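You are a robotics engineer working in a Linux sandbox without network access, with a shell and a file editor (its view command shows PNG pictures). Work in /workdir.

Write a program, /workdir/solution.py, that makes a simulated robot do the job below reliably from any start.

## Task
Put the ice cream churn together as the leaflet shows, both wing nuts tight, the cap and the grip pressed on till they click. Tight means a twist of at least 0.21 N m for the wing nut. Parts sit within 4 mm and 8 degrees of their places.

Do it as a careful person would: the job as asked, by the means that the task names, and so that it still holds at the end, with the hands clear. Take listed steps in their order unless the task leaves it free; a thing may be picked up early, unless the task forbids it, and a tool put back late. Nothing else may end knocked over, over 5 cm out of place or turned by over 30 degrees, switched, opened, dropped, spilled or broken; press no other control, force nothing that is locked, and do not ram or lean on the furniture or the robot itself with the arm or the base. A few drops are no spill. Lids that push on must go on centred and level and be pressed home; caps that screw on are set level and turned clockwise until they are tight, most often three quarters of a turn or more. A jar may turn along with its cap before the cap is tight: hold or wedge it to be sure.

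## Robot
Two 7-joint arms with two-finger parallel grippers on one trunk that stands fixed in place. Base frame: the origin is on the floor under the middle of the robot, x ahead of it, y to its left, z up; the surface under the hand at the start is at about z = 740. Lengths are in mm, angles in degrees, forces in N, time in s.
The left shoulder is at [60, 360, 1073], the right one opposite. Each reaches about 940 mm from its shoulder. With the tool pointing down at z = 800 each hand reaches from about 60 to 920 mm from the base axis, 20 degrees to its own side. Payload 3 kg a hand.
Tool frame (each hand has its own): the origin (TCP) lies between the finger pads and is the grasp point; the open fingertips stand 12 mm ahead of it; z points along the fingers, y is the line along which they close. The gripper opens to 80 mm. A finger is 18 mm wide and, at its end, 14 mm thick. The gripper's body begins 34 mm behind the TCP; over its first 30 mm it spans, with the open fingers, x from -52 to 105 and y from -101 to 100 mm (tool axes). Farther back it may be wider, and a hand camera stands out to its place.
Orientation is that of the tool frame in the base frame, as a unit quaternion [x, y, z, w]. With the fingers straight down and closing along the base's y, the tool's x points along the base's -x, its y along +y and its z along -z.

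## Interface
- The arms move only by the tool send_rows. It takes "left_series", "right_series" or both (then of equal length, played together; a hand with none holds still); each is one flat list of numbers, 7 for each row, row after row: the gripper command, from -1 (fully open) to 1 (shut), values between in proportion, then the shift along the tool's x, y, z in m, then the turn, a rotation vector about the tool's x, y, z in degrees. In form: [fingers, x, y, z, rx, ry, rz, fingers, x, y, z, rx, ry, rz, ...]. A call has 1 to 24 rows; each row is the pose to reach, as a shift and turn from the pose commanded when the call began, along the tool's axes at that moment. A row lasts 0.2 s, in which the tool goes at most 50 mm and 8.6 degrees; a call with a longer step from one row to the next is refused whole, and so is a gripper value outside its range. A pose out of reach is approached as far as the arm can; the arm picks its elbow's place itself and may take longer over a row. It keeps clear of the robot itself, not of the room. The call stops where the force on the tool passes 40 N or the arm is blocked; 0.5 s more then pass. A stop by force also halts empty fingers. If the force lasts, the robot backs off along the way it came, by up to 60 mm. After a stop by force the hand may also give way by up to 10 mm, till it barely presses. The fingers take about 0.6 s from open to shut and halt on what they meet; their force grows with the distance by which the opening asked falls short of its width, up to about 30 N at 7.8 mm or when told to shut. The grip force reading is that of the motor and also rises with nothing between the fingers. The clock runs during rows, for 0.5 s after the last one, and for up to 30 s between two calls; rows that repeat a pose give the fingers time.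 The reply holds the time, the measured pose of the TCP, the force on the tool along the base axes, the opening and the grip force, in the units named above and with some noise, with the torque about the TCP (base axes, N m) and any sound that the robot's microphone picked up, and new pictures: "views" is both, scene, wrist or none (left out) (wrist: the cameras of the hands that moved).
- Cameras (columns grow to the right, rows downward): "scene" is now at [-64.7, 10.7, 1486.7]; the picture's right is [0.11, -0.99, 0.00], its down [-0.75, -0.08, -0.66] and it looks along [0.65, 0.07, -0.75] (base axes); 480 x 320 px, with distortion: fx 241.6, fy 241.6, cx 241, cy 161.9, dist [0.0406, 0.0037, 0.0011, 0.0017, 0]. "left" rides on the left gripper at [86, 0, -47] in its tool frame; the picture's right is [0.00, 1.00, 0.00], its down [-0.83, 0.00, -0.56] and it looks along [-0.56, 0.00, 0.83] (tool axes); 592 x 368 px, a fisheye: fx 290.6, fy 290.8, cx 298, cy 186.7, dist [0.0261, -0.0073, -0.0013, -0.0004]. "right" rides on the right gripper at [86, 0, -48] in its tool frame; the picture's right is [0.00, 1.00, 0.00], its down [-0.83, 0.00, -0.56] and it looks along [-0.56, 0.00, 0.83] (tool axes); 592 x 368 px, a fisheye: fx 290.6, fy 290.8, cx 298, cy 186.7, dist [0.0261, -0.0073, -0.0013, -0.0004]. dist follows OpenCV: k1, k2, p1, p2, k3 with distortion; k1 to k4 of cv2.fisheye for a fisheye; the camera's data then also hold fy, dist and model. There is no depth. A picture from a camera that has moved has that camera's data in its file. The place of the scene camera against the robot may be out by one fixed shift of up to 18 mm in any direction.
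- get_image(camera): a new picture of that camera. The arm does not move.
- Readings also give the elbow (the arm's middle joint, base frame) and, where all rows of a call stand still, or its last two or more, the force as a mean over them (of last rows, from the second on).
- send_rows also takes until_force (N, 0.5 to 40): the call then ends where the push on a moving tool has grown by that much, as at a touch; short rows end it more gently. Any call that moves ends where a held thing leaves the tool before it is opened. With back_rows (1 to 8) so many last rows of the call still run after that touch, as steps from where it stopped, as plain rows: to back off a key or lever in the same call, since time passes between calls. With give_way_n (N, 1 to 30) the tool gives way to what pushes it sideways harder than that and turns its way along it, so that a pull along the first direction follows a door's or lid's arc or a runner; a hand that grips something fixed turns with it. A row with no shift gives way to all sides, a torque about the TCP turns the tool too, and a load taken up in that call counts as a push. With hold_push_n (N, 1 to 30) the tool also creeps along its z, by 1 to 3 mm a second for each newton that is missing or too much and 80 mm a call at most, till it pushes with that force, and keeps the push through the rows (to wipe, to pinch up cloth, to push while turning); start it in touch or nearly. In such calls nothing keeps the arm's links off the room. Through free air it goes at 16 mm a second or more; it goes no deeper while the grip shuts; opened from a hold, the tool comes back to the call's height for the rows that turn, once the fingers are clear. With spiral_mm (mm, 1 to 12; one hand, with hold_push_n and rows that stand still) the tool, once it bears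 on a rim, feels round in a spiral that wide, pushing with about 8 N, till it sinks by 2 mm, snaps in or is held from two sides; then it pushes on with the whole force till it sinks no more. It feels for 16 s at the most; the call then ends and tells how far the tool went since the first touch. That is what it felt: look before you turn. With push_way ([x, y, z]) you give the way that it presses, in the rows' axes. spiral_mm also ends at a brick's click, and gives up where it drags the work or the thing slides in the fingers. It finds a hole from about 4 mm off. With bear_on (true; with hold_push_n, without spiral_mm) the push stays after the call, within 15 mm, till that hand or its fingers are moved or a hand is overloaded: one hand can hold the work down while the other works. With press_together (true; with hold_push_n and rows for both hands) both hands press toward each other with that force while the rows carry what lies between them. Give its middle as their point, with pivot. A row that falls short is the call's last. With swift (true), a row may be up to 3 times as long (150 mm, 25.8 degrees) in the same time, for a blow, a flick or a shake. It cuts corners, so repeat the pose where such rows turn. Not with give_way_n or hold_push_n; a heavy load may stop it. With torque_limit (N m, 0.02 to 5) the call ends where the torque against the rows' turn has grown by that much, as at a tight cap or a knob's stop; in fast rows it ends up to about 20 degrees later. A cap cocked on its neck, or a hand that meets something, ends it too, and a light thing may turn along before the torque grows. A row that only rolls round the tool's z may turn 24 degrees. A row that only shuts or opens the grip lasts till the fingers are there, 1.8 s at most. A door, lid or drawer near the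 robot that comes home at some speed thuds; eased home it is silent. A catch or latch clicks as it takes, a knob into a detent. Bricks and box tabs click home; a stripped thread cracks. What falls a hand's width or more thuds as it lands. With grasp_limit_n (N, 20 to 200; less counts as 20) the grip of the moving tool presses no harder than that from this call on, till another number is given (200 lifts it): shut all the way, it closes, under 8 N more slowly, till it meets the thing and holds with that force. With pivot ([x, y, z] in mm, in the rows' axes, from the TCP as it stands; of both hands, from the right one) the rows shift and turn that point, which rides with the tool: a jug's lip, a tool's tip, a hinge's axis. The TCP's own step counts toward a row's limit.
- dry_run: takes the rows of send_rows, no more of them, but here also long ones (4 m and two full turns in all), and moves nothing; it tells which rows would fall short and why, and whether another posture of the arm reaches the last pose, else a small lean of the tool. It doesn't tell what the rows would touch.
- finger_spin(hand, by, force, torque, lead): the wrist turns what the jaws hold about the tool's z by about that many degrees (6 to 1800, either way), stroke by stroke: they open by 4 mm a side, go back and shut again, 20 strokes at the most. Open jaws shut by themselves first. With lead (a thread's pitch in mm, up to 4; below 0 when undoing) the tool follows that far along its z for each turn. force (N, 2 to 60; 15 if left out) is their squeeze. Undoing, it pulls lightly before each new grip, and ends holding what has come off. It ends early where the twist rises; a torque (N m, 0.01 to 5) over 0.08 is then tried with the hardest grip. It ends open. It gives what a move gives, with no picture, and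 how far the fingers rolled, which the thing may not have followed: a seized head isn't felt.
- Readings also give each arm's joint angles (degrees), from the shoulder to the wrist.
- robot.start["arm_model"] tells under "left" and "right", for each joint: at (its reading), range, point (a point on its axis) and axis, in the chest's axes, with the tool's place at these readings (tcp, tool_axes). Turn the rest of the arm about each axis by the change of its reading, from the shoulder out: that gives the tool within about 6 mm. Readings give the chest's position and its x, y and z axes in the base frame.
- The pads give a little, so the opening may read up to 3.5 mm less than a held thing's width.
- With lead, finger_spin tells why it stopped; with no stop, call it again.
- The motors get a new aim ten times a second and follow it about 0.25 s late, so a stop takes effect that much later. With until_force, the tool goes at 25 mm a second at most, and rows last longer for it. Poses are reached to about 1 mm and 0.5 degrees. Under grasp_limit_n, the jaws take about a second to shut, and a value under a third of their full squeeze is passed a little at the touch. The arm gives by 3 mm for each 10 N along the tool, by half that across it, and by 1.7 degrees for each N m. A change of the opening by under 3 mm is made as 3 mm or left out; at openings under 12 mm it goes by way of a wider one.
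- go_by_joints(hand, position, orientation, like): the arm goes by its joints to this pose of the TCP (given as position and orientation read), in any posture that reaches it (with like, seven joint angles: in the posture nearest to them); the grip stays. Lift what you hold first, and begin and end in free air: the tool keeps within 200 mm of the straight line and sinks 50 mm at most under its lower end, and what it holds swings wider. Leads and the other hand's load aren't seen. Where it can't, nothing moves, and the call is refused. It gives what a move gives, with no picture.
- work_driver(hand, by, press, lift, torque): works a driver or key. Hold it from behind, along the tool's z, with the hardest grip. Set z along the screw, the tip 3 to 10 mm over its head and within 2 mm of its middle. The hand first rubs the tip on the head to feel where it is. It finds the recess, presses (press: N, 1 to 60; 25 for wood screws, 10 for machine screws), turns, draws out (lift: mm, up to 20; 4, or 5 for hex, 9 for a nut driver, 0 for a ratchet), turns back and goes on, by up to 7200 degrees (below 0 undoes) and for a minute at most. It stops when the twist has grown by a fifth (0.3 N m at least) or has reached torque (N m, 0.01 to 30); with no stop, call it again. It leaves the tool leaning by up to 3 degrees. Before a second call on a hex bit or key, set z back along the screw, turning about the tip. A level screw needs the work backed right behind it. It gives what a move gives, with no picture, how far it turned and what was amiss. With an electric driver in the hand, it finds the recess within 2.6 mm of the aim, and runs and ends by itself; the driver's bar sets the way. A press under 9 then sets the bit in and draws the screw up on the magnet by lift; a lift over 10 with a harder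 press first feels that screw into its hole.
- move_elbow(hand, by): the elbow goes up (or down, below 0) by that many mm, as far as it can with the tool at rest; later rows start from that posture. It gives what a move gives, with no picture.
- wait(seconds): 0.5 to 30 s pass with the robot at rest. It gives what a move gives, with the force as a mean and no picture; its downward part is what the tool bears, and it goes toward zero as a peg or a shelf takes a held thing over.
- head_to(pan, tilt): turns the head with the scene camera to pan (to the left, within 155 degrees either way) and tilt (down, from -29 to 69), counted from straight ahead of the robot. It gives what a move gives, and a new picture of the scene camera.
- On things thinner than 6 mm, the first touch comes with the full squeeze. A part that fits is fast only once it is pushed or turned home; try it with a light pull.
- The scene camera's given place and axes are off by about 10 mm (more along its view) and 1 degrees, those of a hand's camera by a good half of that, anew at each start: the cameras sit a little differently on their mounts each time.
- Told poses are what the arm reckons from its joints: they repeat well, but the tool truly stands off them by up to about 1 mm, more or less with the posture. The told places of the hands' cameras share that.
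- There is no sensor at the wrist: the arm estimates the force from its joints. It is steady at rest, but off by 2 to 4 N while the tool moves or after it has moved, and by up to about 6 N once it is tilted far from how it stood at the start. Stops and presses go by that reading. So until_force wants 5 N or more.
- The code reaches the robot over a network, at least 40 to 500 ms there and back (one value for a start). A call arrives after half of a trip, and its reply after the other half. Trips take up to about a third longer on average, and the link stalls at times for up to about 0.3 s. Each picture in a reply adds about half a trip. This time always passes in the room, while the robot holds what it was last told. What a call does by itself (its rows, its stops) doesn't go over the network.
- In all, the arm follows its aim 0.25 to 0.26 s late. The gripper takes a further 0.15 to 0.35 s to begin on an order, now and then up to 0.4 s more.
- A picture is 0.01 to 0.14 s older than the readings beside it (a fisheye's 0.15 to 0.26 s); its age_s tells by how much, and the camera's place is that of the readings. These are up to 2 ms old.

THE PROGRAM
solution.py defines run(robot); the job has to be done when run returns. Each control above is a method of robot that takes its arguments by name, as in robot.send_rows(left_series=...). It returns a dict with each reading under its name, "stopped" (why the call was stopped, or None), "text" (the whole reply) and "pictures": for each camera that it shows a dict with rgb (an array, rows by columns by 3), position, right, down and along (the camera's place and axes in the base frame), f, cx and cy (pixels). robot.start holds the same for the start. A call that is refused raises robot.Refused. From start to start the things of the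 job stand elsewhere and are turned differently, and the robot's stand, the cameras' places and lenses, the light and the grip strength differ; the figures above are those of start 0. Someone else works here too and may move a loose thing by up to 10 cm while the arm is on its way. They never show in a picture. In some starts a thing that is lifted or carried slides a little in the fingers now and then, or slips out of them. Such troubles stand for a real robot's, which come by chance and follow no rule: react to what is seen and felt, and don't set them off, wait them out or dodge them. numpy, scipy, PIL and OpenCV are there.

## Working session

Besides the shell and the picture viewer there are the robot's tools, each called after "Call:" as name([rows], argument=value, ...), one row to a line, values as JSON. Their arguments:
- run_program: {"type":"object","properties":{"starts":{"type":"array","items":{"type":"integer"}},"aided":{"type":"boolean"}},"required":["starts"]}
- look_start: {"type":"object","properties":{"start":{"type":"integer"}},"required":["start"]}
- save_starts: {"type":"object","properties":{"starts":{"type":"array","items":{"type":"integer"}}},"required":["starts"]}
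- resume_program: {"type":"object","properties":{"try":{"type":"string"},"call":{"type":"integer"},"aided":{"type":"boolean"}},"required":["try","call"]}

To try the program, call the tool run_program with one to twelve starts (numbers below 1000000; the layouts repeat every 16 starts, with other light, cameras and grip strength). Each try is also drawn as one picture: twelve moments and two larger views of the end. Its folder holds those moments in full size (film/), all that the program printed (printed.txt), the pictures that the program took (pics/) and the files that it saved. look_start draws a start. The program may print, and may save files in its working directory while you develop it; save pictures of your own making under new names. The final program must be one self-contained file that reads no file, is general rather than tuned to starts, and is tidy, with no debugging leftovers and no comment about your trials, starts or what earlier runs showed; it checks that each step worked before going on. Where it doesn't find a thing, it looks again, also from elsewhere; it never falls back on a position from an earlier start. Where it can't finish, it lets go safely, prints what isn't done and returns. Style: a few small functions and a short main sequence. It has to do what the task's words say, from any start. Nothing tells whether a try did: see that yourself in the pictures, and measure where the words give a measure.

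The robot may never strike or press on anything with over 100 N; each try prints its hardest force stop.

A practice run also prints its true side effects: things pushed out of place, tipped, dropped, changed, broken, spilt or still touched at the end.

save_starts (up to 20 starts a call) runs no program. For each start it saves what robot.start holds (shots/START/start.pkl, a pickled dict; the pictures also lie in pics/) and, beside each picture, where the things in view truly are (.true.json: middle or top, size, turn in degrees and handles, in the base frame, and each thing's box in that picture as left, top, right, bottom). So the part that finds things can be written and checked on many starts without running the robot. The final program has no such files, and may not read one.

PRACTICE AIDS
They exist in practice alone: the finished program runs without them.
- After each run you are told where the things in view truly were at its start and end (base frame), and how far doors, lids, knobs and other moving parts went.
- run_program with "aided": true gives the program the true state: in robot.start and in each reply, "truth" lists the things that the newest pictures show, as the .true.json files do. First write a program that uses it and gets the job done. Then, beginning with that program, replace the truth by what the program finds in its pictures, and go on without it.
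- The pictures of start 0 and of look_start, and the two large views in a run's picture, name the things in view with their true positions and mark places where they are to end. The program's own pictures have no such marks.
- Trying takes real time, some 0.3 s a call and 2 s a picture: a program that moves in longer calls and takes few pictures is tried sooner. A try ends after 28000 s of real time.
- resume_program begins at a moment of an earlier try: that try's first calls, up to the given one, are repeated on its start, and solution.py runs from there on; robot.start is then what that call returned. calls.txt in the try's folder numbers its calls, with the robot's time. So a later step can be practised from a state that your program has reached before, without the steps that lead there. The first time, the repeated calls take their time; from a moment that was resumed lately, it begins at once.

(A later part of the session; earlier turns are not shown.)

```bash
cd /workdir/dev && cat src/i_handle.py
```

```text
# ---------------------------------------------------------------- taking and setting down

def find_again(bench, part, view):
    """Measures a resting part in a close picture. Returns whether it is still where it was thought to be."""
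    before, others = part.pose, bench.others(part)
    if apply(before, part.shape.points)[:, 2].min() > TABLE + 10:
        T, agreed = snap(part.shape, before, [view], [2, 2, 2, 2, 2, 4], others)
        merit = 1.5 * agreed
    else:
        T, merit = rest_fit(part.shape, before, [view], others)
    if merit < 0.75 or part.fell:
        around = np.linalg.norm(GRID[..., :2] - apply(before, part.shape.middle)[:2], axis=2) < 140
        elsewhere = locate(part.shape, part.ways(), [view], around & bench.top, others)
        if elsewhere.merit > merit + 0.04:
            T, merit = elsewhere
    if merit < FOUND:
        find(bench, [part], [view])
        return False
    part.pose = part.shape.aligned(T, before)
    return alike(part.pose, before, 8, 8)


def approach(bench, part, transfer):
    """Brings the open fingers round a part, measuring it on the way. Returns whether it stayed for that."""
    hand, tool = transfer.hand, transfer.tool
    hand.jaws = opening(transfer.hold.width)
    travel(bench, hand, backed(part.pose @ tool, HOVER))
    views = [hand.look()]
    if not find_again(bench, part, views[0]):
        return False
    for distance in (45, 0):
        stopped = hand.move(backed(part.pose @ tool, distance), until_force=10)
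        views.append(hand.look())
        T = snap(part.shape, part.pose, views, [2, 2, 0.7, 0, 0, 2], bench.others(part)).pose
        if stopped or snap(part.shape, T, views[-1:], [1.5, 1.5, 1.5, 0, 0, 2], bench.others(part)).merit < 0.22:
            hand.move(backed(hand.pose, HOVER - distance))
            return False
        part.pose = T
    return True


def take(bench, part, transfer):
    """Grasps a part and lifts it a little. Returns whether that worked."""
    hand, hold, tool = transfer.hand, transfer.hold, part.pose @ transfer.tool
    if not approach(bench, part, transfer):
        part.misses.append(tool)
        return False
    x, _, z = (inverse(part.pose @ transfer.tool) @ hand.pose)[:3, 3]
    hand.shut()
    if not (max(hold.width - 4.5, 1.5) if hold.cost < ROUGH else 0.3 * hold.width) < hand.width < hold.width + 4:
        hand.open(opening(hold.width))
        hand.move(backed(hand.pose, HOVER))
        part.misses.append(tool)
        return False
    hand.planned = pose(-x, 0, -z) @ inverse(transfer.tool)
    hand.hold(part, hand.planned)
    hand.move(raised(hand.pose, 15), step=5)
    if hold.cost < ROUGH:
        measure_load(hand, hand.look())
    return True


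def search_load(hand, view, others):
    """The best fit for a held part that has slid and turned between the pads by more than a little."""
    shape, tool, doubt = hand.load.shape, hand.pose, [3, 2, 3, 5, 6, 5]
    turns = itertools.product(range(-16, 17, 8), range(-24, 25, 8), (-10, 0, 10) if shape.radius > 30 else (0,))
    poses = [tool @ turn(angles) @ hand.grasp for angles in turns]
    poses = match_edges(shape, poses, [view], 9, others, plane=tool[:3, ::2].T)
    match = best(snap(shape, T, [view], doubt, others, tool) for T in [hand.load.pose, *poses[:8]])
    return snap(shape, match.pose, [view], doubt, others, tool)


def measure_load(hand, view, others=()):
    """Measures how the held part sits in the fingers. Returns the share of its edges that agree."""
    part = hand.load
    match = fit(part.shape, part.pose, [view], [0.1, 0.5, 0.1, 0.3, 0.3, 1], others, frame=hand.pose)
    slid = snap(part.shape, part.pose, [view], [3, 0.5, 3, 1, 6, 2], others, hand.pose)
    for other, margin in ((slid, 0.06), (search_load(hand, view, others), 0.1)):
        match = other if other.merit > match.merit + margin else match
    hand.hold(part, inverse(hand.pose) @ part.shape.aligned(match.pose, part.pose))
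    return match.merit


def check_load(bench, hand):
    """Measures the held part, and fails if it has slid so far that it has to be taken anew. Returns the picture."""
    view = hand.look()
    measure_load(hand, view, bench.others())
    slid = hand.grasp @ inverse(hand.planned)
    if np.linalg.norm(slid[:3, 3]) > 6 or np.linalg.norm(turn_of(slid)) > 5:
        raise Slipped(f"the {hand.load.name} slid in the fingers")
    return view


def carry_pose(hand, T):
    """The tool pose that puts the held part at T."""
    return T @ inverse(hand.grasp)


def descend(hand, T, above, step=1.0, force=6.0, share=1.0):
    """Takes the held part's foot to a height over a pose without turning it. Returns whether it touched on the way.

    It makes up for that share of the distance by which it is off to the side.
    """
    axes = T[:3, :3] if lean(T) < 5 else np.eye(3)
    shift = axes @ (((T - hand.load.pose)[:3, 3] @ axes + above * UP) * [share, share, 1])
    return bool(hand.move(pose(*shift) @ hand.pose, step=step, until_force=force))


def let_go(hand, rise=40.0):
    """Opens the fingers a little and raises the hand."""
    hand.hold(None, None)
    hand.open(opening(hand.width))
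    hand.move(raised(hand.pose, rise))


def set_down(bench, hand, goal):
    """Puts the held part on the table."""
    part = hand.load
    travel(bench, hand, carry_pose(hand, raised(goal, 40)))
    measure_load(hand, hand.look())
    if not alike(part.pose, goal, 15, 12):
        goal, part.fell = part.pose, True
    goal = raised(goal, TABLE - apply(goal, part.shape.points)[:, 2].min())
    hand.move(carry_pose(hand, raised(goal, 6)), until_force=10)
    descend(hand, goal, -1.5, 0.6, 5)
    part.pose = settled(goal)
    let_go(hand)


def put_aside(bench, hand):
    """Puts the held part on the handiest free spot, however it sits in the fingers."""
    part, planner = hand.load, Planner(bench, hand.load)
    goal = resting(part.shape, part.pose if lean(part.pose) > 30 else level(part.pose))

    def cost(T):
        poses = [raised(carry_pose(hand, T), dz) for dz in (0, 20, 50)]
        risk = min(planner.risk(hand, poses, hand.width, 4.0), 1000)
        return risk + awkwardness(hand, poses[0]) + apart(T, part.pose) / 10

    goals = [pose(*spot[:2], 0, yaw) @ goal for spot in planner.spots[hand] for yaw in ANY_YAW]
    if not goals:
        raise Failed(f"there is no free spot for the {part.name}")
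    set_down(bench, hand, min(goals, key=cost))
```

```bash
cd /workdir/dev && cat src/d_vision.py src/e_find.py
```

```text
# ---------------------------------------------------------------- measuring in pictures

FINGER = [[(x, y, z) for x in (-9, 9) for y in (0, 14) for z in (-6, 12)],
          [(x, y, z) for x in (-10, 10) for y, z in ((8, -6), (15, -6), (14, -40), (28, -40), (27, -24))]]
FINE = (5, 3, 2, 1.5, 1.5)

Match = collections.namedtuple("Match", "pose merit")


def best(matches):
    """The match with the most merit, or the first of several."""
    return max(matches, key=lambda match: match.merit)


class View:
    """A picture from a hand's fisheye camera, with the hand's state at that moment."""

    def __init__(self, picture, hand):
        self.hand, self.tool, self.width = hand, hand.pose, hand.width
        self.load = [(hand.load.shape, hand.load.pose)] if hand.load else []
        self.rgb = picture["rgb"]
        self.image = cv2.GaussianBlur(np.sqrt(self.rgb.astype(np.float32) + 8) * 16, (0, 0), 0.6)
        self.told = np.eye(4)
        axes = np.array([picture["right"], picture["down"], picture["along"]]).T
        self.told[:3, :3], self.told[:3, 3] = Rotation.from_matrix(axes).as_matrix(), picture["position"]
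        self.focal = np.array([picture["f"], picture["fy"]])
        self.centre = np.array([picture["cx"], picture["cy"]])
        self.lens = np.r_[picture["dist"][::-1], 1]
        self.cache = {}

    def cached(self, name, make):
        """Something worked out once; what depends on the camera's place, anew when that is known better."""
        key = (name, self.hand.mount.tobytes() if name in ("camera", "open") else None)
        if key not in self.cache:
            self.cache[key] = make()
        return self.cache[key]

    @property
    def camera(self):
        mount = self.hand.mount
        return self.cached("camera", lambda: self.told @ pose(*mount[:3]) @ turn(mount[3:]))

    @property
    def eye(self):
        return self.camera[:3, 3]

    def project(self, points):
        """The pixels at which points show."""
        p = (points - self.eye) @ self.camera[:3, :3]
        r = np.hypot(p[..., 0], p[..., 1]) + 1e-9
        angle = np.arctan2(r, p[..., 2])
        return p[..., :2] * (angle * np.polyval(self.lens, angle ** 2) / r)[..., None] * self.focal + self.centre

    def shift(self, points):
        """How the points' pixels change with a shift along each base axis."""
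        pixels = self.project(points + 0.1 * np.eye(4, 3)[:, None])
        return (pixels[:3] - pixels[3]).transpose(1, 2, 0) / 0.1

    def open_mask(self):
        """The pixels that are neither at the border nor behind a finger."""
        rows, columns = np.indices(self.rgb.shape[:2])
        mask = (np.hypot(columns - self.centre[0], rows - self.centre[1]) < 1.07 * self.focal[0]).astype(np.uint8)
        for piece, side in itertools.product(FINGER, (-1, 1)):
            corners = (np.array(piece) + [0, self.width / 2, 0]) * [1, side, 1]
            cv2.fillConvexPoly(mask, cv2.convexHull(self.project(apply(self.tool, corners)).astype(np.int32)), 0)
        return cv2.erode(mask, np.ones((7, 7), np.uint8), borderValue=0)

    def shows(self, pixels):
        return pick(self.cached("open", self.open_mask), pixels, cv2.INTER_NEAREST) > 0

    def tint(self):
        """Each pixel's red and blue against its green, as one complex number, and its brightness."""
        logs = np.log(cv2.GaussianBlur(self.rgb.astype(np.float32), (0, 0), 0.8) + 6)
        return logs[..., 0] - logs[..., 1] + 1j * (logs[..., 2] - logs[..., 1]), logs.mean(2)

    def colours(self):
        """Hue, saturation and brightness against the table's."""
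        tint, light = self.tint()
        if self.hand.table_tint is None:
            shown = tint[self.open_mask() > 0]
            self.hand.table_tint = complex(np.median(shown.real), np.median(shown.imag))
        tint -= self.hand.table_tint
        table = (abs(tint) < 0.05).astype(np.float32) + 1e-4
        around = cv2.blur(light * table, (81, 81)) / cv2.blur(table, (81, 81))
        return np.dstack([np.angle(tint, deg=True), abs(tint), light - around]).astype(np.float32)

    def painted(self, colour):
        """1 at the pixels of a colour, or of one of several, and 0 elsewhere."""
        ranges = np.reshape(colour, (-1, 3, 2)).astype(float)
        masks = (cv2.inRange(self.cached("colours", self.colours), *bounds.T) for bounds in ranges)
        return self.cached(colour, lambda: np.max(list(masks), axis=0) / np.float32(255))

    def outline(self, shape, T):
        """0 at the pixels that a thing covers, 1 elsewhere."""
        mask = np.ones(self.rgb.shape[:2], np.uint8)
        for points in (apply(T, piece) for piece in shape.pieces):
            ahead = points[(points - self.eye) @ self.camera[:3, 2] > 0]
            if len(ahead):
                hull = cv2.convexHull(np.round(self.project(ahead)).astype(np.int32))
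                cv2.polylines(cv2.fillConvexPoly(mask, hull, 0), [hull], True, 0, 3)
        return mask

    def uncovered(self, others):
        """1 at the pixels in sight that none of these things covers, 0 elsewhere."""
        masks = [self.cached(T.tobytes(), lambda: self.outline(shape, T)) for shape, T in [*others, *self.load]]
        return np.min([self.cached("open", self.open_mask), *masks], axis=0)

    def slopes(self):
        """Each pixel's structure tensor, summed over the colours."""
        dx, dy = (cv2.Sobel(self.image, cv2.CV_32F, *order, scale=0.125) for order in ((1, 0), (0, 1)))
        return np.dstack([(dx * dx).sum(2), (dx * dy).sum(2), (dy * dy).sum(2)])

    def edges(self, shape, T, others=()):
        """A model's visible edges: points, pixels, normals in the picture, and the pixels' change with a shift."""
        points, tangents, outline = shape.edges(T, self.eye, [*others, *(o for o in self.load if o[0] is not shape)])
        pixels = self.project(points)
        keep = self.shows(pixels)
        points, tangents, outline, pixels = points[keep], tangents[keep], outline[keep], pixels[keep]
        shift = self.shift(points)
        along = np.einsum("nij,nj->ni", shift, tangents)
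        normals = along[:, ::-1] * [-1, 1] / (np.linalg.norm(along, axis=1)[:, None] + 1e-9)
        return points, pixels, normals, shift, np.where(outline, 1.0, 0.4)

    def support(self, pixels, normals):
        """From 0 to 1, how clearly the picture has an edge with these normals at these pixels."""
        xx, xy, yy = np.moveaxis(pick(self.cached("slopes", self.slopes), pixels), -1, 0)
        square = xx * normals[..., 0] ** 2 + 2 * xy * normals[..., 0] * normals[..., 1] + yy * normals[..., 1] ** 2
        slope = np.sqrt(np.maximum(square - 3 * (xx + yy - square), 0))
        return slope * slope / (slope * slope + 4 * slope + 30)

    def nearest_edges(self, pixels, normals, reach):
        """How far along its normal each pixel is from an edge in the picture, and how clear that edge is."""
        steps = np.arange(-reach - 1, reach + 1.01, 0.25)
        lines = pixels[:, None] + steps[:, None] * normals[:, None]
        aside = normals[:, None, ::-1] * [-1, 1]
        profile = sum(pick(self.image, lines + k * aside, cv2.INTER_CUBIC) for k in (-0.8, 0, 0.8)) / 3
        slope = np.linalg.norm(profile[:, 4:] - profile[:, :-4], axis=2)
        before, here, after, steps = slope[:, :-2], slope[:, 1:-1], slope[:, 2:], steps[3:-3]
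        merit = ((here >= before) & (here > after)) * np.sqrt(here) * np.exp(-(steps / reach) ** 2)
        peak = (np.arange(len(pixels)), merit.argmax(1))
        bend = np.minimum(before[peak] - 2 * here[peak] + after[peak], -1e-6)
        offset = steps[peak[1]] + np.clip(0.125 * (before[peak] - after[peak]) / bend, -0.2, 0.2)
        return offset, (merit[peak] > 0) * np.clip((here[peak] - 2.5) / 8, 0, 1)


def pick(image, pixels, way=cv2.INTER_LINEAR):
    """An image's values at an array of pixels."""
    if pixels.size == 0:
        return np.zeros(pixels.shape[:-1] + image.shape[2:], image.dtype)
    grid = pixels.astype(np.float32).reshape(-1, *pixels.shape[-2:])
    return cv2.remap(image, grid, None, way).reshape(pixels.shape[:-1] + image.shape[2:])


def slide(poses, span, steps, score, plane=np.eye(3)[:2]):
    """Slides each pose within a plane to where it scores best. Returns them, the best first."""
    line = np.linspace(-span, span, 2 * steps + 1)
    shifts = np.array(list(itertools.product(line, line))) @ plane
    scores = [score(T, shifts) for T in poses]
    return [pose(*shifts[scores[i].argmax()]) @ poses[i] for i in np.argsort(-np.max(scores, axis=1))]


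def match_colour(shape, poses, views, span, steps=8):
    """Slides the poses to where the pictures show most of the shape's colour."""
    def score(T, shifts):
        spots = shape.spots(T) + shifts[:, None]
        return sum(pick(view.painted(shape.colour), view.project(spots)).mean(1) for view in views)
    return slide(poses, span, steps, score)


def match_edges(shape, poses, views, span, others=(), steps=8, **options):
    """Slides the poses to where the pictures show most of the shape's edges."""
    def score(T, shifts):
        total, count = np.zeros(len(shifts)), 10.0
        for view in views:
            _, pixels, normals, shift, weight = view.edges(shape, T, others)
            total += view.support(pixels + (shift @ shifts.T).transpose(2, 0, 1), normals) @ weight
            count += weight.sum()
        return total / count
    return slide(poses, span, steps, score, **options)


def fit(shape, T, views, doubt, others=(), reaches=(3, 2, 1.5, 1.5), frame=np.eye(4), mount_doubt=None):
    """Fits a model's pose to the edges in the pictures. The match's merit is the share of edges that agree.

    doubt is how far the pose may be off: a shift along and a turn about the axes of frame. With
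    mount_doubt the camera's place on its hand is fitted too.
    """
    doubt = np.r_[doubt, np.zeros(6) if mount_doubt is None else mount_doubt] + 1e-4
    total, agreed, R = np.zeros(12), 0.0, frame[:3, :3]
    for reach in reaches:
        middle, rows = apply(T, shape.middle), []
        for view in views:
            points, pixels, normals, shift, weight = view.edges(shape, T, others)
            offset, clear = view.nearest_edges(pixels, normals, reach)
            along, axes = np.einsum("ni,nij->nj", normals, shift), view.camera[:3, :3]
            rows.append(np.c_[along @ R, np.radians(np.cross(points - middle, along)) @ R, -along @ axes,
                              -np.radians(np.cross(points - view.eye, along)) @ axes, offset, clear, weight])
        rows = np.concatenate(rows)
        J, (offset, clear, weight) = rows[:, :12], rows[:, 12:].T
        step = np.zeros(12)
        for _ in range(8):
            trust = 4 * clear * weight / (1 + ((offset - J @ step) / (0.4 * reach)) ** 2) ** 2
            weighted = J.T * trust
            step = np.linalg.solve(weighted @ J + np.diag(doubt ** -2), weighted @ offset - total / doubt ** 2)
        total += step
        T = pose(*R @ step[:3]) @ about(middle, turn(R @ step[3:6])) @ T
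        if mount_doubt is not None:
            views[0].hand.mount = views[0].hand.mount + step[6:]
        agreed = float((clear * weight)[abs(offset - J @ step) < 0.7].sum() / (weight.sum() + 5))
    return Match(T, agreed)


def snap(shape, T, views, doubt, others=(), frame=np.eye(4)):
    """The better of two fits: to the nearest edges, and to the strong ones farther off."""
    near = fit(shape, T, views, doubt, others, frame=frame)
    far = fit(shape, T, views, doubt, others, (14, 10, 7, 4, 3, 2, 1.5), frame)
    match = far if far.merit > near.merit + 0.02 else near
    return Match(shape.aligned(match.pose, T), match.merit)


def calibrate(T, views):
    """Finds where a camera sits on its hand from pictures of the tub. Returns the match for the tub."""
    hand, rows, places = views[0].hand, [np.c_[np.zeros((3, 2)), np.eye(3) / 30]], [np.zeros(3)]
    for view in views:
        seen = match_edges(TUB, [raised(T, dz) for dz in range(-20, 21, 4)], [view], 24, steps=14)[0]
        seen = fit(TUB, seen, [view], [3, 3, 3, 0.5, 0.5, 3]).pose
        rows.append(np.c_[np.eye(3)[:, :2], -view.camera[:3, :3]])
        places.append(seen[:3, 3] - TABLE * UP)
    x, y, *shift = np.linalg.lstsq(np.concatenate(rows), np.concatenate(places), rcond=None)[0]
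    hand.mount = hand.mount + np.r_[shift, 0, 0, 0]
    T = match_edges(TUB, [pose(x, y, TABLE, yaw) for yaw in range(0, 180, 2)], views[:3], 2, steps=1)[0]
    return fit(TUB, T, views, [3, 3, 0, 0, 0, 2], reaches=(4, 3, 3, 2, 2, 1.5, 1.5), mount_doubt=[3] * 3 + [0.8] * 3)
# ---------------------------------------------------------------- finding things on the table

CELL = 4.0
GRID = np.stack(np.meshgrid(np.arange(240, 1100, CELL), np.arange(-700, 800, CELL), [0.0], indexing="ij"), -1)[:, :, 0]
BARE = ((-180, 180), (0, 0.075), (-9, 9))
NO_MATCH = Match(None, 0.0)


def coverage(views, colour, z, others=()):
    """For each cell of a level, how many pictures show the colour there and how many show the cell."""
    painted, shown = np.zeros(GRID.shape[:2]), np.zeros(GRID.shape[:2])
    for view in views:
        pixels = view.project(GRID + z * UP)
        seen = pick(view.uncovered(others), pixels)
        painted += seen * pick(view.painted(colour), pixels)
        shown += seen
    return painted, shown


def patches(shape, rest, views, region, others=(), count=8):
    """The middles of the strongest patches of a shape's colour within a region of the grid."""
    spots = shape.spots(rest)
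    z, size = spots[:, 2].mean(), spots[:, :2].std(0).mean()
    painted, shown = coverage(views, shape.colour, z, others)
    inner, outer = (cv2.GaussianBlur(painted / (shown + 0.5), (0, 0), k * size / CELL) for k in (1, 2.5))
    heat = inner - 1.2 * outer
    heat *= region & (heat == cv2.dilate(heat, np.ones((3, 3))))
    found, least = [], max(0.12 * heat.max(), 0.015)
    while len(found) < count and heat.max() > least:
        found.append(GRID.reshape(-1, 3)[heat.argmax()] + z * UP)
        heat[np.linalg.norm(GRID[..., :2] - found[-1][:2], axis=2) < 3 * size + 8] = 0
    return found


def resting(shape, T):
    """A shape's pose when it rests on the table turned as in T, with its spots over the origin."""
    x, y, _ = shape.spots(T).mean(0)
    return pose(-x, -y, TABLE - (shape.points @ T[2, :3]).min() - T[2, 3]) @ T


def best_views(views, point, radius, others, count=3):
    """The nearest pictures that show a point and its surroundings."""
    def distance(view):
        shown = pick(view.uncovered(others), view.project(point + np.array([(x, y, 0) for x, y in disc(0.7 * radius)])))
        return np.linalg.norm(view.eye - point) + 1000 * max(0.9 - shown.mean(), 0)
    ranked = sorted(views, key=distance)[:count]
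    return [view for view in ranked if distance(view) < 1.6 * distance(ranked[0])]


def colour_share(shape, T, views, others=()):
    """How much of the part has its colour, where it is in sight, and how much of it is in sight."""
    pixels = [view.project(shape.spots(T)) for view in views]
    seen = np.array([pick(view.uncovered(others), p) for view, p in zip(views, pixels)])
    painted = np.array([pick(view.painted(shape.colour), p) for view, p in zip(views, pixels)])
    return float((seen * painted).sum() / (seen.sum() + 1)), float(seen.mean())


def rest_fit(shape, T, views, others):
    """Fits a part that rests on the table. The match's merit, from 0 to 1, is for both edges and colour."""
    T, agreed = snap(shape, T, views, [4, 4, 0.3, 0, 0, 5], others)
    share, shown = colour_share(shape, T, views, others)
    return Match(T, math.sqrt(agreed * share * min(1, shown / 0.5)))


def fit_patch(shape, rest, point, views, others):
    """The best match for a part that rests in this way at a patch of its colour."""
    near = best_views(views, point, shape.radius, others)
    if np.linalg.norm(near[0].eye - point) > 680:
        return NO_MATCH
    turns = np.arange(0, 360 if abs(rest[2, 2]) < 0.99 else shape.period or 1, np.clip(400 / shape.radius, 4, 12))
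    poses = match_colour(shape, [pose(*point[:2], 0, yaw) @ rest for yaw in turns], near, 6 + shape.radius / 3)
    poses = match_edges(shape, poses[:10], near, max(4, shape.radius / 8), others)
    T, agreed = best(fit(shape, T, near, [3, 3, 0.3, 0, 0, 5], others, (4, 3, 2)) for T in poses[:3])
    return rest_fit(shape, T, near, others) if agreed > 0.15 else NO_MATCH


def locate(shape, rests, views, region, others=()):
    """The best match for a shape that rests on the table in one of these ways."""
    matches, rests = [NO_MATCH], [resting(shape, rest) for rest in rests]
    for points in itertools.zip_longest(*(patches(shape, rest, views, region, others) for rest in rests)):
        matches += [fit_patch(shape, rest, at, views, others) for rest, at in zip(rests, points) if at is not None]
        if best(matches).merit > 0.7:
            break
    return best(matches)


def label_shown(tub, views):
    """Above 0 if the pictures show the pale label on the tub's -y side, below 0 if they show oak there."""
    angles, score = np.array([-52, -46, -40, -18, -9, 0, 9, 18, 40, 46, 52]), 0.0
    wall = apply(tub, [[77 * heading(a - 90) + z * UP for z in (50, 60, 70)] for a in angles])
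    for view in views:
        facing = -tub[:3, 1] @ (view.eye - wall[5, 1]) / np.linalg.norm(view.eye - wall[5, 1])
        if facing > 0.1 and view.shows(view.project(wall)).all():
            red = pick(view.tint()[0].real, view.project(wall)).mean(1)
            score += facing ** 2 * np.clip(np.median(red[abs(angles) > 30]) - np.median(red[3:8]) - 0.08, -0.08, 0.08)
    return score


def table_top(views, tub):
    """The cells of the table that nothing big stands on, the tub aside."""
    painted, shown = coverage(views, BARE, TABLE)
    bare = (painted > 0.25 * np.maximum(shown, 1)) | (np.linalg.norm(GRID[..., :2] - tub[:2, 3], axis=2) < 120)
    bare = cv2.morphologyEx(bare.astype(np.uint8), cv2.MORPH_OPEN, np.ones((3, 3)))
    outline = max(cv2.findContours(bare, cv2.RETR_EXTERNAL, cv2.CHAIN_APPROX_NONE)[0], key=cv2.contourArea)
    top = cv2.fillPoly(np.zeros_like(bare), [outline], 1)
    return cv2.morphologyEx(top, cv2.MORPH_CLOSE, cv2.getStructuringElement(cv2.MORPH_ELLIPSE, (25, 25))) > 0
```

```bash
cd /workdir/dev && cat src/c_shapes.py src/f_bench.py
```

```text
# ---------------------------------------------------------------- models of the parts

def stencil(loops):
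    """A test for whether 2D points lie well inside an outline; further loops are holes in it."""
    low = np.min(loops[0], axis=0) - 1
    size = np.ceil((np.max(loops[0], axis=0) + 1 - low) * 5).astype(int)
    mask = np.zeros(size[::-1], np.uint8)
    cv2.fillPoly(mask, [np.round((np.array(loop) - low) * 5).astype(np.int32) for loop in loops], 1)
    mask = cv2.erode(mask, np.ones((5, 5), np.uint8)).astype(bool)

    def inside(u, v):
        i = np.clip((u - low[0]) * 5 + 0.5, 0, size[0] - 1).astype(int)
        return mask[np.clip((v - low[1]) * 5 + 0.5, 0, size[1] - 1).astype(int), i]
    return inside


def spread(a, b, step):
    """Points about a step apart between two others."""
    n = max(1, round(np.linalg.norm(np.subtract(b, a)) / step))
    return a + ((np.arange(n) + 0.5) / n)[:, None] * np.subtract(b, a)


def edge(a, b, normal1, normal2, step):
    """Rows of point, tangent and the normals of both faces along a straight edge."""
    tangent = np.subtract(b, a) / np.linalg.norm(np.subtract(b, a))
    return [[p, tangent, normal1, normal2] for p in spread(a, b, step)]


def lathe(outline, step, x=0.0):
    """A turned solid; the outline of (radius, height) corners runs anticlockwise."""
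    corners = np.array([[r, 0, z] for r, z in outline], float)
    runs = np.roll(corners, -1, axis=0) - corners
    normals = np.c_[runs[:, 2], runs[:, 1], -runs[:, 0]] / np.linalg.norm(runs, axis=1)[:, None]
    rows = []
    for i, corner in enumerate(corners):
        ring = np.array([corner, [0, 1, 0], normals[i - 1], normals[i]])
        count = max(12, round(2 * math.pi * corner[0] / step)) if corner[0] > 0 else 0
        rows += [apply(pose(yaw=360 * k / count), ring) for k in range(count)]
        if normals[i][0] > 0.3:
            sides = [apply(pose(yaw=a), normals[i]) for a in (-5, 5)]
            seam = np.array(edge(corner, corner + runs[i], *sides, step))
            rows += [row for a in range(0, 360, 10) for row in apply(pose(yaw=a), seam)]
    rows = np.array(rows)
    rows[:, 0, 0] += x
    flat = stencil([outline + [(-r, z) for r, z in outline[::-1]]] if outline[0][0] == 0 else [outline])
    return rows, lambda p: flat(np.hypot(p[..., 0] - x, p[..., 1]), p[..., 2])


def prism(loops, bottom, top, step, frame=np.eye(4)):
    """An extruded solid; the first loop runs anticlockwise, and so do the holes that follow it."""
    rows = []
    for k, loop in enumerate(loops):
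        corners = np.c_[loop, np.zeros(len(loop))]
        runs = np.roll(corners, -1, axis=0) - corners
        normals = np.cross(runs, UP) / np.linalg.norm(runs, axis=1)[:, None] * (-1 if k else 1)
        for i, corner in enumerate(corners):
            for z, face in ((bottom, -UP), (top, UP)):
                rows += edge(corner + z * UP, corner + runs[i] + z * UP, normals[i], face, step)
            rows += edge(corner + bottom * UP, corner + top * UP, normals[i - 1], normals[i], step)
    rows = np.array(rows) @ frame[:3, :3].T
    rows[:, 0] += frame[:3, 3]
    flat, back = stencil(loops), inverse(frame)

    def inside(points):
        p = apply(back, points)
        return flat(p[..., 0], p[..., 1]) & (p[..., 2] > bottom + 0.3) & (p[..., 2] < top - 0.3)
    return rows, inside


def disc(radius, x=0.0, count=24):
    return [(x + radius * math.cos(a), radius * math.sin(a)) for a in np.arange(count) * 2 * math.pi / count]


def oblong(x0, x1, half):
    return [(x0, -half), (x1, -half), (x1, half), (x0, half)]


def pin(radius, bottom, top, x=0.0):
    return lathe([(0, bottom), (radius, bottom), (radius, top - 0.8), (radius - 0.8, top), (0, top)], 1.5, x)


class Shape:
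    """A rigid part: the edges that a camera can see, and the room that it takes.

    It looks the same after a turn by period (0 if it is round). Its colour shows all over its
    upper side or, while it stands, just at the spots given.
    """

    def __init__(self, *solids, colour=None, period=0, spots=None):
        self.colour, self.period = colour, period
        self.tests = [inside for _, inside in solids]
        self.pieces = [rows[:, 0] for rows, _ in solids]
        self.points, self.tangents, *self.normals = np.concatenate([rows for rows, _ in solids]).swapaxes(0, 1)
        self.crease = (self.normals[0] * self.normals[1]).sum(1) < 0.75
        self.low, self.high = self.points.min(0), self.points.max(0)
        self.middle = (self.low + self.high) / 2
        self.radius = float(np.linalg.norm(self.points - self.middle, axis=1).max())
        cloud = np.random.default_rng(0).uniform(self.low, self.high, (20000, 3))
        cloud = cloud[self.inside(cloud)]
        self.filling, self.top_spots = cloud[:400], cloud[:80] if spots is None else np.array(spots)
        points = np.r_[self.points, cloud]
        self.bulk = points[np.unique(np.round(points / 6), axis=0, return_index=True)[1]]

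    def inside(self, points):
        return np.any([test(points) for test in self.tests], axis=0)

    def spots(self, T):
        """Where the part's colour shows when it is at T."""
        if lean(T) < 30:
            return apply(T, self.top_spots)
        heights = self.filling @ T[2, :3]
        return apply(T, self.filling[np.argsort(heights < heights.max() - 20, kind="stable")[:80]])

    def aligned(self, T, like):
        """The pose that looks just as T does and is turned the least from another."""
        R = T[:3, :3].T @ like[:3, :3]
        angle = bearing([R[0, 0] + R[1, 1], R[1, 0] - R[0, 1]])
        return T @ pose(yaw=angle - (wrap(angle, self.period) if self.period else 0))

    def hides(self, T, points, eye):
        """Which points the part, standing at T, hides from the eye."""
        start = apply(inverse(T), points)
        way = apply(inverse(T), eye) - start
        length = np.linalg.norm(way, axis=1)
        way /= length[:, None]
        with np.errstate(divide="ignore", invalid="ignore"):
            ends = np.sort([(self.low - start) / way, (self.high - start) / way], axis=0)
        near, far = np.maximum(ends[0].max(1), 0.5), np.minimum(ends[1].min(1), length)
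        hidden = far > near
        depth = near[hidden, None] + (far - near)[hidden, None] * np.linspace(0, 1, 36) ** 1.5
        hidden[hidden] = self.inside(start[hidden, None] + depth[..., None] * way[hidden, None]).any(1)
        return hidden

    def edges(self, T, eye, others=()):
        """The points and tangents of the edges in sight, and which of them are outlines."""
        to_eye = apply(inverse(T), eye) - self.points
        first, second = ((n * to_eye).sum(1) > 0 for n in self.normals)
        outline = first != second
        keep = np.flatnonzero(outline | (self.crease & first))
        for shape, at in [(self, T), *others]:
            keep = keep[~shape.hides(at, apply(T, self.points[keep]), eye)]
        return apply(T, self.points[keep]), self.tangents[keep] @ T[:3, :3].T, outline[keep]


class Group:
    """Shapes that move as one with the first of them."""

    def __init__(self, placed):
        first, T = placed[0]
        self.middle, self.aligned = first.middle, first.aligned
        self.members = [(shape, inverse(T) @ at) for shape, at in placed]

    def edges(self, T, eye, others=()):
        placed = [(shape, T @ at) for shape, at in self.members]
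        found = [shape.edges(at, eye, [*others, *placed[:i], *placed[i + 1:]]) for i, (shape, at) in enumerate(placed)]
        return [np.concatenate(column) for column in zip(*found)]


# A colour is a range of hue, of saturation and of brightness, all measured against the table's.
OAK = ((-57, -29), (0.28, 9), (-9, 9))
BEECH = ((-64, -24), (0.15, 0.55), (-9, 9))
BRASS = ((-82, -53), (0.25, 9), (-9, 9))
RED = ((-10, 34), (0.25, 9), (-9, 9))
BLUE = ((97, 165), (0.2, 9), (-9, 9))
STEEL = ((42, 86), (0.11, 0.35), (-9, 9))
CREAM = ((15, 92), (0.06, 0.25), (-0.5, 9))
WHITE = ((25, 112), (0.08, 0.3), (0.0, 9))
BLACK = ((-180, 180), (0, 0.35), (-9, -0.5))

STUD = 95.0
CRANK_PIN = 58.0
WING = [(5.5, 2), (12.9, 5.1), (16.4, 14.2), (14.7, 19.5), (9.4, 20), (4.5, 9.8)]
PADDLE = [oblong(4, 35, 38), *([(x, y + middle) for x, y in oblong(5.6, 28.4, 13)] for middle in (-17, 17))]
BAR = [(112, -11), (112, 11), (20, 22), (-20, 22), (-112, 11), (-112, -11), (-20, -22), (20, -22)]
ARM = [(10, 8.9), (10, -8.9)] + [(60.3 + y, -x) for x, y in disc(8.9, count=12)[:7]]

TUB = Shape(
    lathe([(0, 0), (72, 0), (82, 124.5), (73, 124.5), (63.7, 14), (0, 14)], 7),
    lathe([(43, 13), (47.2, 13), (47.2, 24.5), (43, 24.5)], 7),
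    *(prism([oblong(80.2, 108, 12)], 135.5, 138.7, 4, pose(yaw=yaw)) for yaw in (0, 180)),
    *(pin(3, 138, 164, x) for x in (-STUD, STUD)),
    colour=OAK, period=180, spots=[(x, y, 124) for r in (40, 75) for x, y in disc(r)])
CAN = Shape(lathe([(0, 0), (40, 0), (40, 105), (37, 105), (37, 4), (0, 4)], 5),
            colour=(STEEL, BLACK), spots=[(x, y, 104) for r in (15, 33) for x, y in disc(r)])
DASHER = Shape(
    lathe([(0, 0), (6, 0), (6, 141), (0, 141)], 4), prism([oblong(-3.9, 3.9, 3.9)], 140, 160, 2), pin(3, 159, 168),
    *(prism(PADDLE, -2, 2, 5, pose(z=38, yaw=yaw) @ turn([90, 0, 0])) for yaw in (0, 90, 180, 270)),
    colour=CREAM, period=90,
    spots=[r * heading(yaw) + z * UP for yaw in (0, 90, 180, 270) for r in (11, 18, 25, 32) for z in (4, 38, 72)])
LID = Shape(lathe([(6.2, 0), (36, 0), (36, 6), (43, 6), (43, 10), (13, 10), (13, 24), (6.2, 24)], 3), colour=BLUE)
YOKE = Shape(prism([BAR, disc(10.5), disc(3.6, STUD, 12), disc(3.6, -STUD, 12)], 0, 12, 4), colour=RED, period=180)
NUT = Shape(lathe([(3.3, 0), (7.9, 0), (6.1, 13), (3.3, 13)], 1.5),
            *(prism([WING], -1.6, 1.6, 1.5, pose(yaw=yaw) @ turn([90, 0, 0])) for yaw in (0, 180)),
            colour=BRASS, period=180)
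BUSH = Shape(lathe([(6.2, 0), (10, 0), (10, 12), (16, 12), (16, 20), (6.2, 20)], 2),
             colour=WHITE, spots=[(x, y, 20) for r in (9, 14) for x, y in disc(r)])
CRANK = Shape(prism([disc(12.9, count=36), oblong(-4.2, 4.2, 4.2)], 0, 18, 2), prism([ARM], 0, 8, 3),
              pin(4, 7, 38, CRANK_PIN), colour=RED, period=360)
CAP = Shape(lathe([(0, 0), (10, 0), (10, 13), (6, 17), (0, 17)], 1.5), colour=BLACK)
GRIP = Shape(lathe([(4.5, 0), (8.9, 0), (12.5, 12), (12.5, 36.4), (10, 40), (0.1, 40), (0.1, 31), (4.5, 31)], 2),
             colour=BEECH)


# ---------------------------------------------------------------- the parts, and keeping clear of them

WRIST = np.array([[(-52, -52, -85), (52, 52, 90)]])
ROUGH, SLANTED = 60.0, 120.0
ALL_ROUND = range(0, 360, 15)

Hold = collections.namedtuple("Hold", "point way width cost", defaults=[0.0])


class Part:
    """One thing of the job.

    Each hold is a point for the pads, the way they close there and the width between them; a ROUGH
    one only serves to move the part about, and so does a SLANTED one, for which the hand may lean to
    its side. bite is how far the pads reach below that point. rests are the ways in which the part is
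    laid out on a table, tumbles those in which it may lie after a fall. Let go at a lean under topples,
    it doesn't fall back upside down. While it is put in its place, the tool's pitch keeps within pitches.
    """

    def __init__(self, name, shape, holds, bite, rests=(np.eye(4),), tumbles=(), topples=110, pitches=(-90, 90)):
        self.name, self.shape, self.holds, self.bite, self.pitches = name, shape, holds, bite, pitches
        self.rests, self.tumbles, self.topples = list(rests), list(tumbles), topples
        self.pose, self.fitted, self.fell, self.misses = None, False, False, []

    def ways(self):
        """The ways in which the part may now lie on the table."""
        return self.rests + self.tumbles * self.fell

    def lose(self):
        """Notes that the part is no longer where it was, and may have fallen."""
        self.pose, self.fitted, self.fell = None, False, True


def across(z, width, yaws=ALL_ROUND, cost=0.0, x=0.0):
    """Holds right across a part at a height."""
    return [Hold(np.array([x, 0, z]), heading(yaw), width, cost) for yaw in yaws]


def by_wall(radius, z, width):
    """Holds with one finger inside a hollow part."""
    return [Hold(radius * heading(yaw) + z * UP, way * heading(yaw), width) for yaw in ALL_ROUND for way in (1, -1)]


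def astride(offset, z, width):
    """Holds a little off the middle of a round part that is as wide as the fingers open."""
    return [Hold(offset * heading(yaw + 90) + z * UP, way * heading(yaw), width, ROUGH)
            for yaw in ALL_ROUND for way in (1, -1)]


def gripper_boxes(width):
    """The gripper as boxes in the tool frame, each given by two corners; the fingertips come first."""
    finger = np.array([[(-9, 0, -6), (9, 14, 12)], [(-10, 8, -15), (10, 21, -6)], [(-10, 10, -34), (10, 28, -15)]])
    pair = np.sort(np.stack([(finger + [0, width / 2, 0]) * [1, side, 1] for side in (1, -1)], 1), axis=2)
    return np.r_[pair.reshape(-1, 2, 3), [[(-22, -101, -110), (22, 101, -34)], [(-52, -17, -83), (-22, 17, -44)],
                                          [(22, -15, -100), (93, 15, -42)], [(93, -15, -100), (111, 15, -55)]]]


def gap(T, boxes, points):
    """The least distance from boxes that ride on a pose to the points."""
    near = apply(inverse(T), points[abs(points - T[:3, 3]).max(1) < 200])
    beyond = np.maximum(boxes[:, None, 0] - near, near - boxes[:, None, 1]).clip(0)
    return math.sqrt((beyond ** 2).sum(2).min(initial=3600))


def lowest(T, boxes):
    """The height of each box's lowest corner."""
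    return T[2, 3] + (boxes * T[2, :3]).min(1).sum(1)


class Bench:
    """What is known about the table and the things on it."""

    def __init__(self, robot):
        upright, lying, over = tipped(0), tipped(90), tipped(180)
        brackets = [across(z, 24, (90, 270), cost, x) for x in (-100, 100) for z, cost in ((130.5, 0), (141, ROUGH))]
        shaft = across(151, 8, range(0, 360, 90)) + across(130, 12, range(45, 360, 90), ROUGH)
        shaft += across(130, 12, [*range(22, 360, 90), *range(68, 360, 90)], SLANTED)
        waist = [across(8.5, 44, (90, 270), 2 * abs(x), x) for x in (0, -20, 20)]
        wings = across(15, 33, (0, 180))
        hub = across(14, 26, (90, 270)) + across(14, 26, (60, 120, 240, 300), 30) + across(19, 26, (0, 180), ROUGH)
        self.tub = Part("tub", TUB, sum(brackets, []), 9)
        self.can = Part("can", CAN, by_wall(38.5, 97, 3) + astride(6, 94, 80), 9, tumbles=[lying])
        self.dasher = Part("dasher", DASHER, shaft, 7, tumbles=[tipped(90, 45)])
        self.lid = Part("lid", LID, across(21.5, 26) + across(0.3, 72, cost=ROUGH), 4, tumbles=[over], topples=82)
        self.yoke = Part("yoke", YOKE, sum(waist, []), 4, pitches=(-90, 12))
        self.nuts = [Part("wing nut", NUT, wings, 6, [tipped(100), upright], pitches=(-5, 5)) for _ in range(2)]
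        self.bush = Part("bush", BUSH, across(16.5, 32), 3.5, tumbles=[over, tipped(63), lying])
        self.crank = Part("crank", CRANK, hub + across(29, 8, ANY_YAW, ROUGH, CRANK_PIN), 5,
                          tumbles=[tipped(90, -4), tipped(90, 184), tipped(161, 90)])
        self.cap = Part("cap", CAP, across(8, 20), 5, tumbles=[lying, tipped(135), over])
        self.grip = Part("grip", GRIP, across(28, 25), 9, [lying, upright], [over])
        self.parts = [self.tub, self.lid, self.yoke, self.crank, self.can, *self.nuts, self.grip, self.bush,
                      self.dasher, self.cap]
        self.hands = [Hand(robot, "left"), Hand(robot, "right")]
        self.top, self.walls = np.ones(GRID.shape[:2], bool), np.zeros((0, 3))

    def map_table(self, views):
        """Finds the free table top. What bounds it at the back is a wall, but the wide leaflet leans back."""
        top = table_top(views, self.tub.pose).astype(np.uint8)
        reach = np.min([np.linalg.norm(GRID[..., :2] - hand.chain.shoulder[:2], axis=2) for hand in self.hands], axis=0)
        self.top = (cv2.erode(top, np.ones((9, 9)), borderValue=0) > 0) & (reach < 950)
        foot = GRID[(top > cv2.erode(top, np.ones((3, 3)))) & (GRID[..., 0] > 650)][::2]
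        standing = (top == 0) & (abs(GRID[..., 0] - 830) < 180) & (abs(GRID[..., 1]) < 560)
        slope = np.zeros(len(foot))
        for _, y, width, _ in cv2.connectedComponentsWithStats(standing.astype(np.uint8))[2][1:, [1, 0, 2, 3]]:
            if width * CELL > 300:
                slope[abs(foot[:, 1] - GRID[0, y + width // 2, 1]) < width * CELL / 2 + 10] = math.tan(math.radians(24))
        self.walls = np.concatenate([foot + np.outer(slope, [z, 0, 0]) + (TABLE + z) * UP for z in range(0, 281, 14)])

    def churn(self):
        """The tub and all that is fitted to it."""
        return [self.tub, *(part for part in self.parts if part.fitted)]

    def move_churn(self, T):
        """Notes a new pose for the tub, and so for all that is fitted to it."""
        motion, self.tub.pose = T @ inverse(self.tub.pose), T
        for part in self.churn()[1:]:
            part.pose = motion @ part.pose

    def clicks(self):
        """How many snap fits were heard to take, less those heard to spring off."""
        return sum(hand.clicks for hand in self.hands)

    def others(self, *parts):
        """The shapes and poses of all that is known, but for these parts and those in a hand."""
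        parts = [*parts, *(hand.load for hand in self.hands)]
        return [(p.shape, p.pose) for p in self.parts if p.pose is not None and p not in parts]

    def obstacles(self, *parts):
        """Points all over the walls and the things that others() gives."""
        return np.concatenate([self.walls] + [apply(T, shape.bulk) for shape, T in self.others(*parts)])


def posture(hand, T, points):
    """The arm's leeway at a tool pose: degrees from its limits or its distance from the points or the table."""
    if np.linalg.norm(apply(T, [0, 0, -250]) - hand.chain.shoulder) > 860:
        return 0.0
    q = hand.chain.solve(T)
    if q is None:
        return 0.0
    balls = hand.chain.balls(q)
    return min(hand.chain.slack(q), (cdist(balls, points).min(initial=200) - 52) / 2, balls[:, 2].min() - 52 - TABLE)


def backed(T, distance):
    """A tool pose drawn back along the fingers."""
    return T @ pose(z=-distance)


def route(hand, goal, points):
    """Waypoints up, round the shoulder and down to a goal, above all that is in the way. A load stays low."""
    shoulder, far = hand.chain.shoulder, apart(hand.pose, goal) > 80
    ends = np.array([[np.hypot(*(T[:2, 3] - shoulder[:2])), bearing(T[:3, 3] - shoulder),
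                      hand.chain.yaw(T), yaw_pitch(T)[1], math.degrees(math.asin(T[2, 1]))] for T in (hand.pose, goal)])
    count = 1 + math.ceil(max(apart(hand.pose, goal) / 30, abs(ends[1, 2:] - ends[0, 2:]).max() / 14, 1))
    path = [tool_at(*(shoulder + radius * heading(azimuth))[:2], min(hand.pose[2, 3], goal[2, 3]), *angles)
            for radius, azimuth, *angles in np.linspace(*ends, count)]
    bodies = [(np.eye(4), gripper_boxes(max(hand.width, hand.jaws))), (pose(z=-200), WRIST)]
    if hand.load:
        bodies.append((hand.grasp, np.array([[hand.load.shape.low, hand.load.shape.high]])))

    def rise(T):
        under = min(lowest(T @ at, boxes).min() for at, boxes in bodies)
        rises = np.arange(0, max(1040 - under, 1), 10)
        blocked = [dz for dz in rises if under + dz < TABLE + 10
                   or min(gap(raised(T, dz) @ at, boxes, points) for at, boxes in bodies) < 14]
        least = max(blocked, default=-10) + 10
        wished = (TABLE + 25 if hand.load else 940) - under if far else 0
        choices = sorted(rises[rises >= least][::2], key=lambda dz: abs(dz - wished))
        return next((dz for dz in choices if posture(hand, raised(T, dz), points) > 10), least)

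    rises = maximum_filter1d([rise(T) for T in path], 3)
    if not hand.load:
        rises = np.maximum(rises, np.linspace(hand.pose[2, 3], goal[2, 3], count) - path[0][2, 3])
    rises = np.minimum(np.maximum.accumulate(rises), np.maximum.accumulate(rises[::-1])[::-1])
    return [raised(T, dz) for T, dz in zip(path, rises)] + [goal]


def travel(bench, hand, goal):
    """Takes a hand to a pose, with the other one out of its way."""
    for other in bench.hands:
        if other is not hand:
            park(bench, other)
    travel_alone(bench, hand, goal)


def travel_alone(bench, hand, goal):
    """Takes a hand to a pose. If its posture keeps it from there, it unwinds the arm and sets out anew."""
    for _ in range(2):
        stopped = hand.follow(route(hand, goal, bench.obstacles()), step=20 if hand.load else 40)
        if stopped:
            break
        if np.linalg.norm(hand.pose[:3, 3] - goal[:3, 3]) < 5 and hand.joints[5] > 0:
            hand.lift_elbow()
            return
        hand.move(raised(hand.pose, 1100 - hand.pose[2, 3]))
        hand.unwind(parked(hand))
    raise Failed(f"the {hand.side} hand did not arrive ({stopped})")


def parked(hand):
    return tool_at(350, hand.chain.sign * 510, 1100)


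def park(bench, hand):
    """Takes a hand out of the way, and there brings its elbow up again."""
    if apart(hand.pose, parked(hand)) > 20:
        travel_alone(bench, hand, parked(hand))
        if abs(hand.joints[2]) > 25:
            hand.unwind(parked(hand))


def handiest(bench, poses):
    """The hand and the one of these tool poses that leave enough leeway and take the least moving."""
    points = bench.obstacles()

    def merit(option):
        hand, T = option
        turning = abs(hand.chain.yaw(T) - hand.chain.yaw(hand.pose))
        return min(posture(hand, T, points), 25) - apart(hand.pose, T) / 200 - turning / 60
    return max(itertools.product(bench.hands, poses), key=merit)
```

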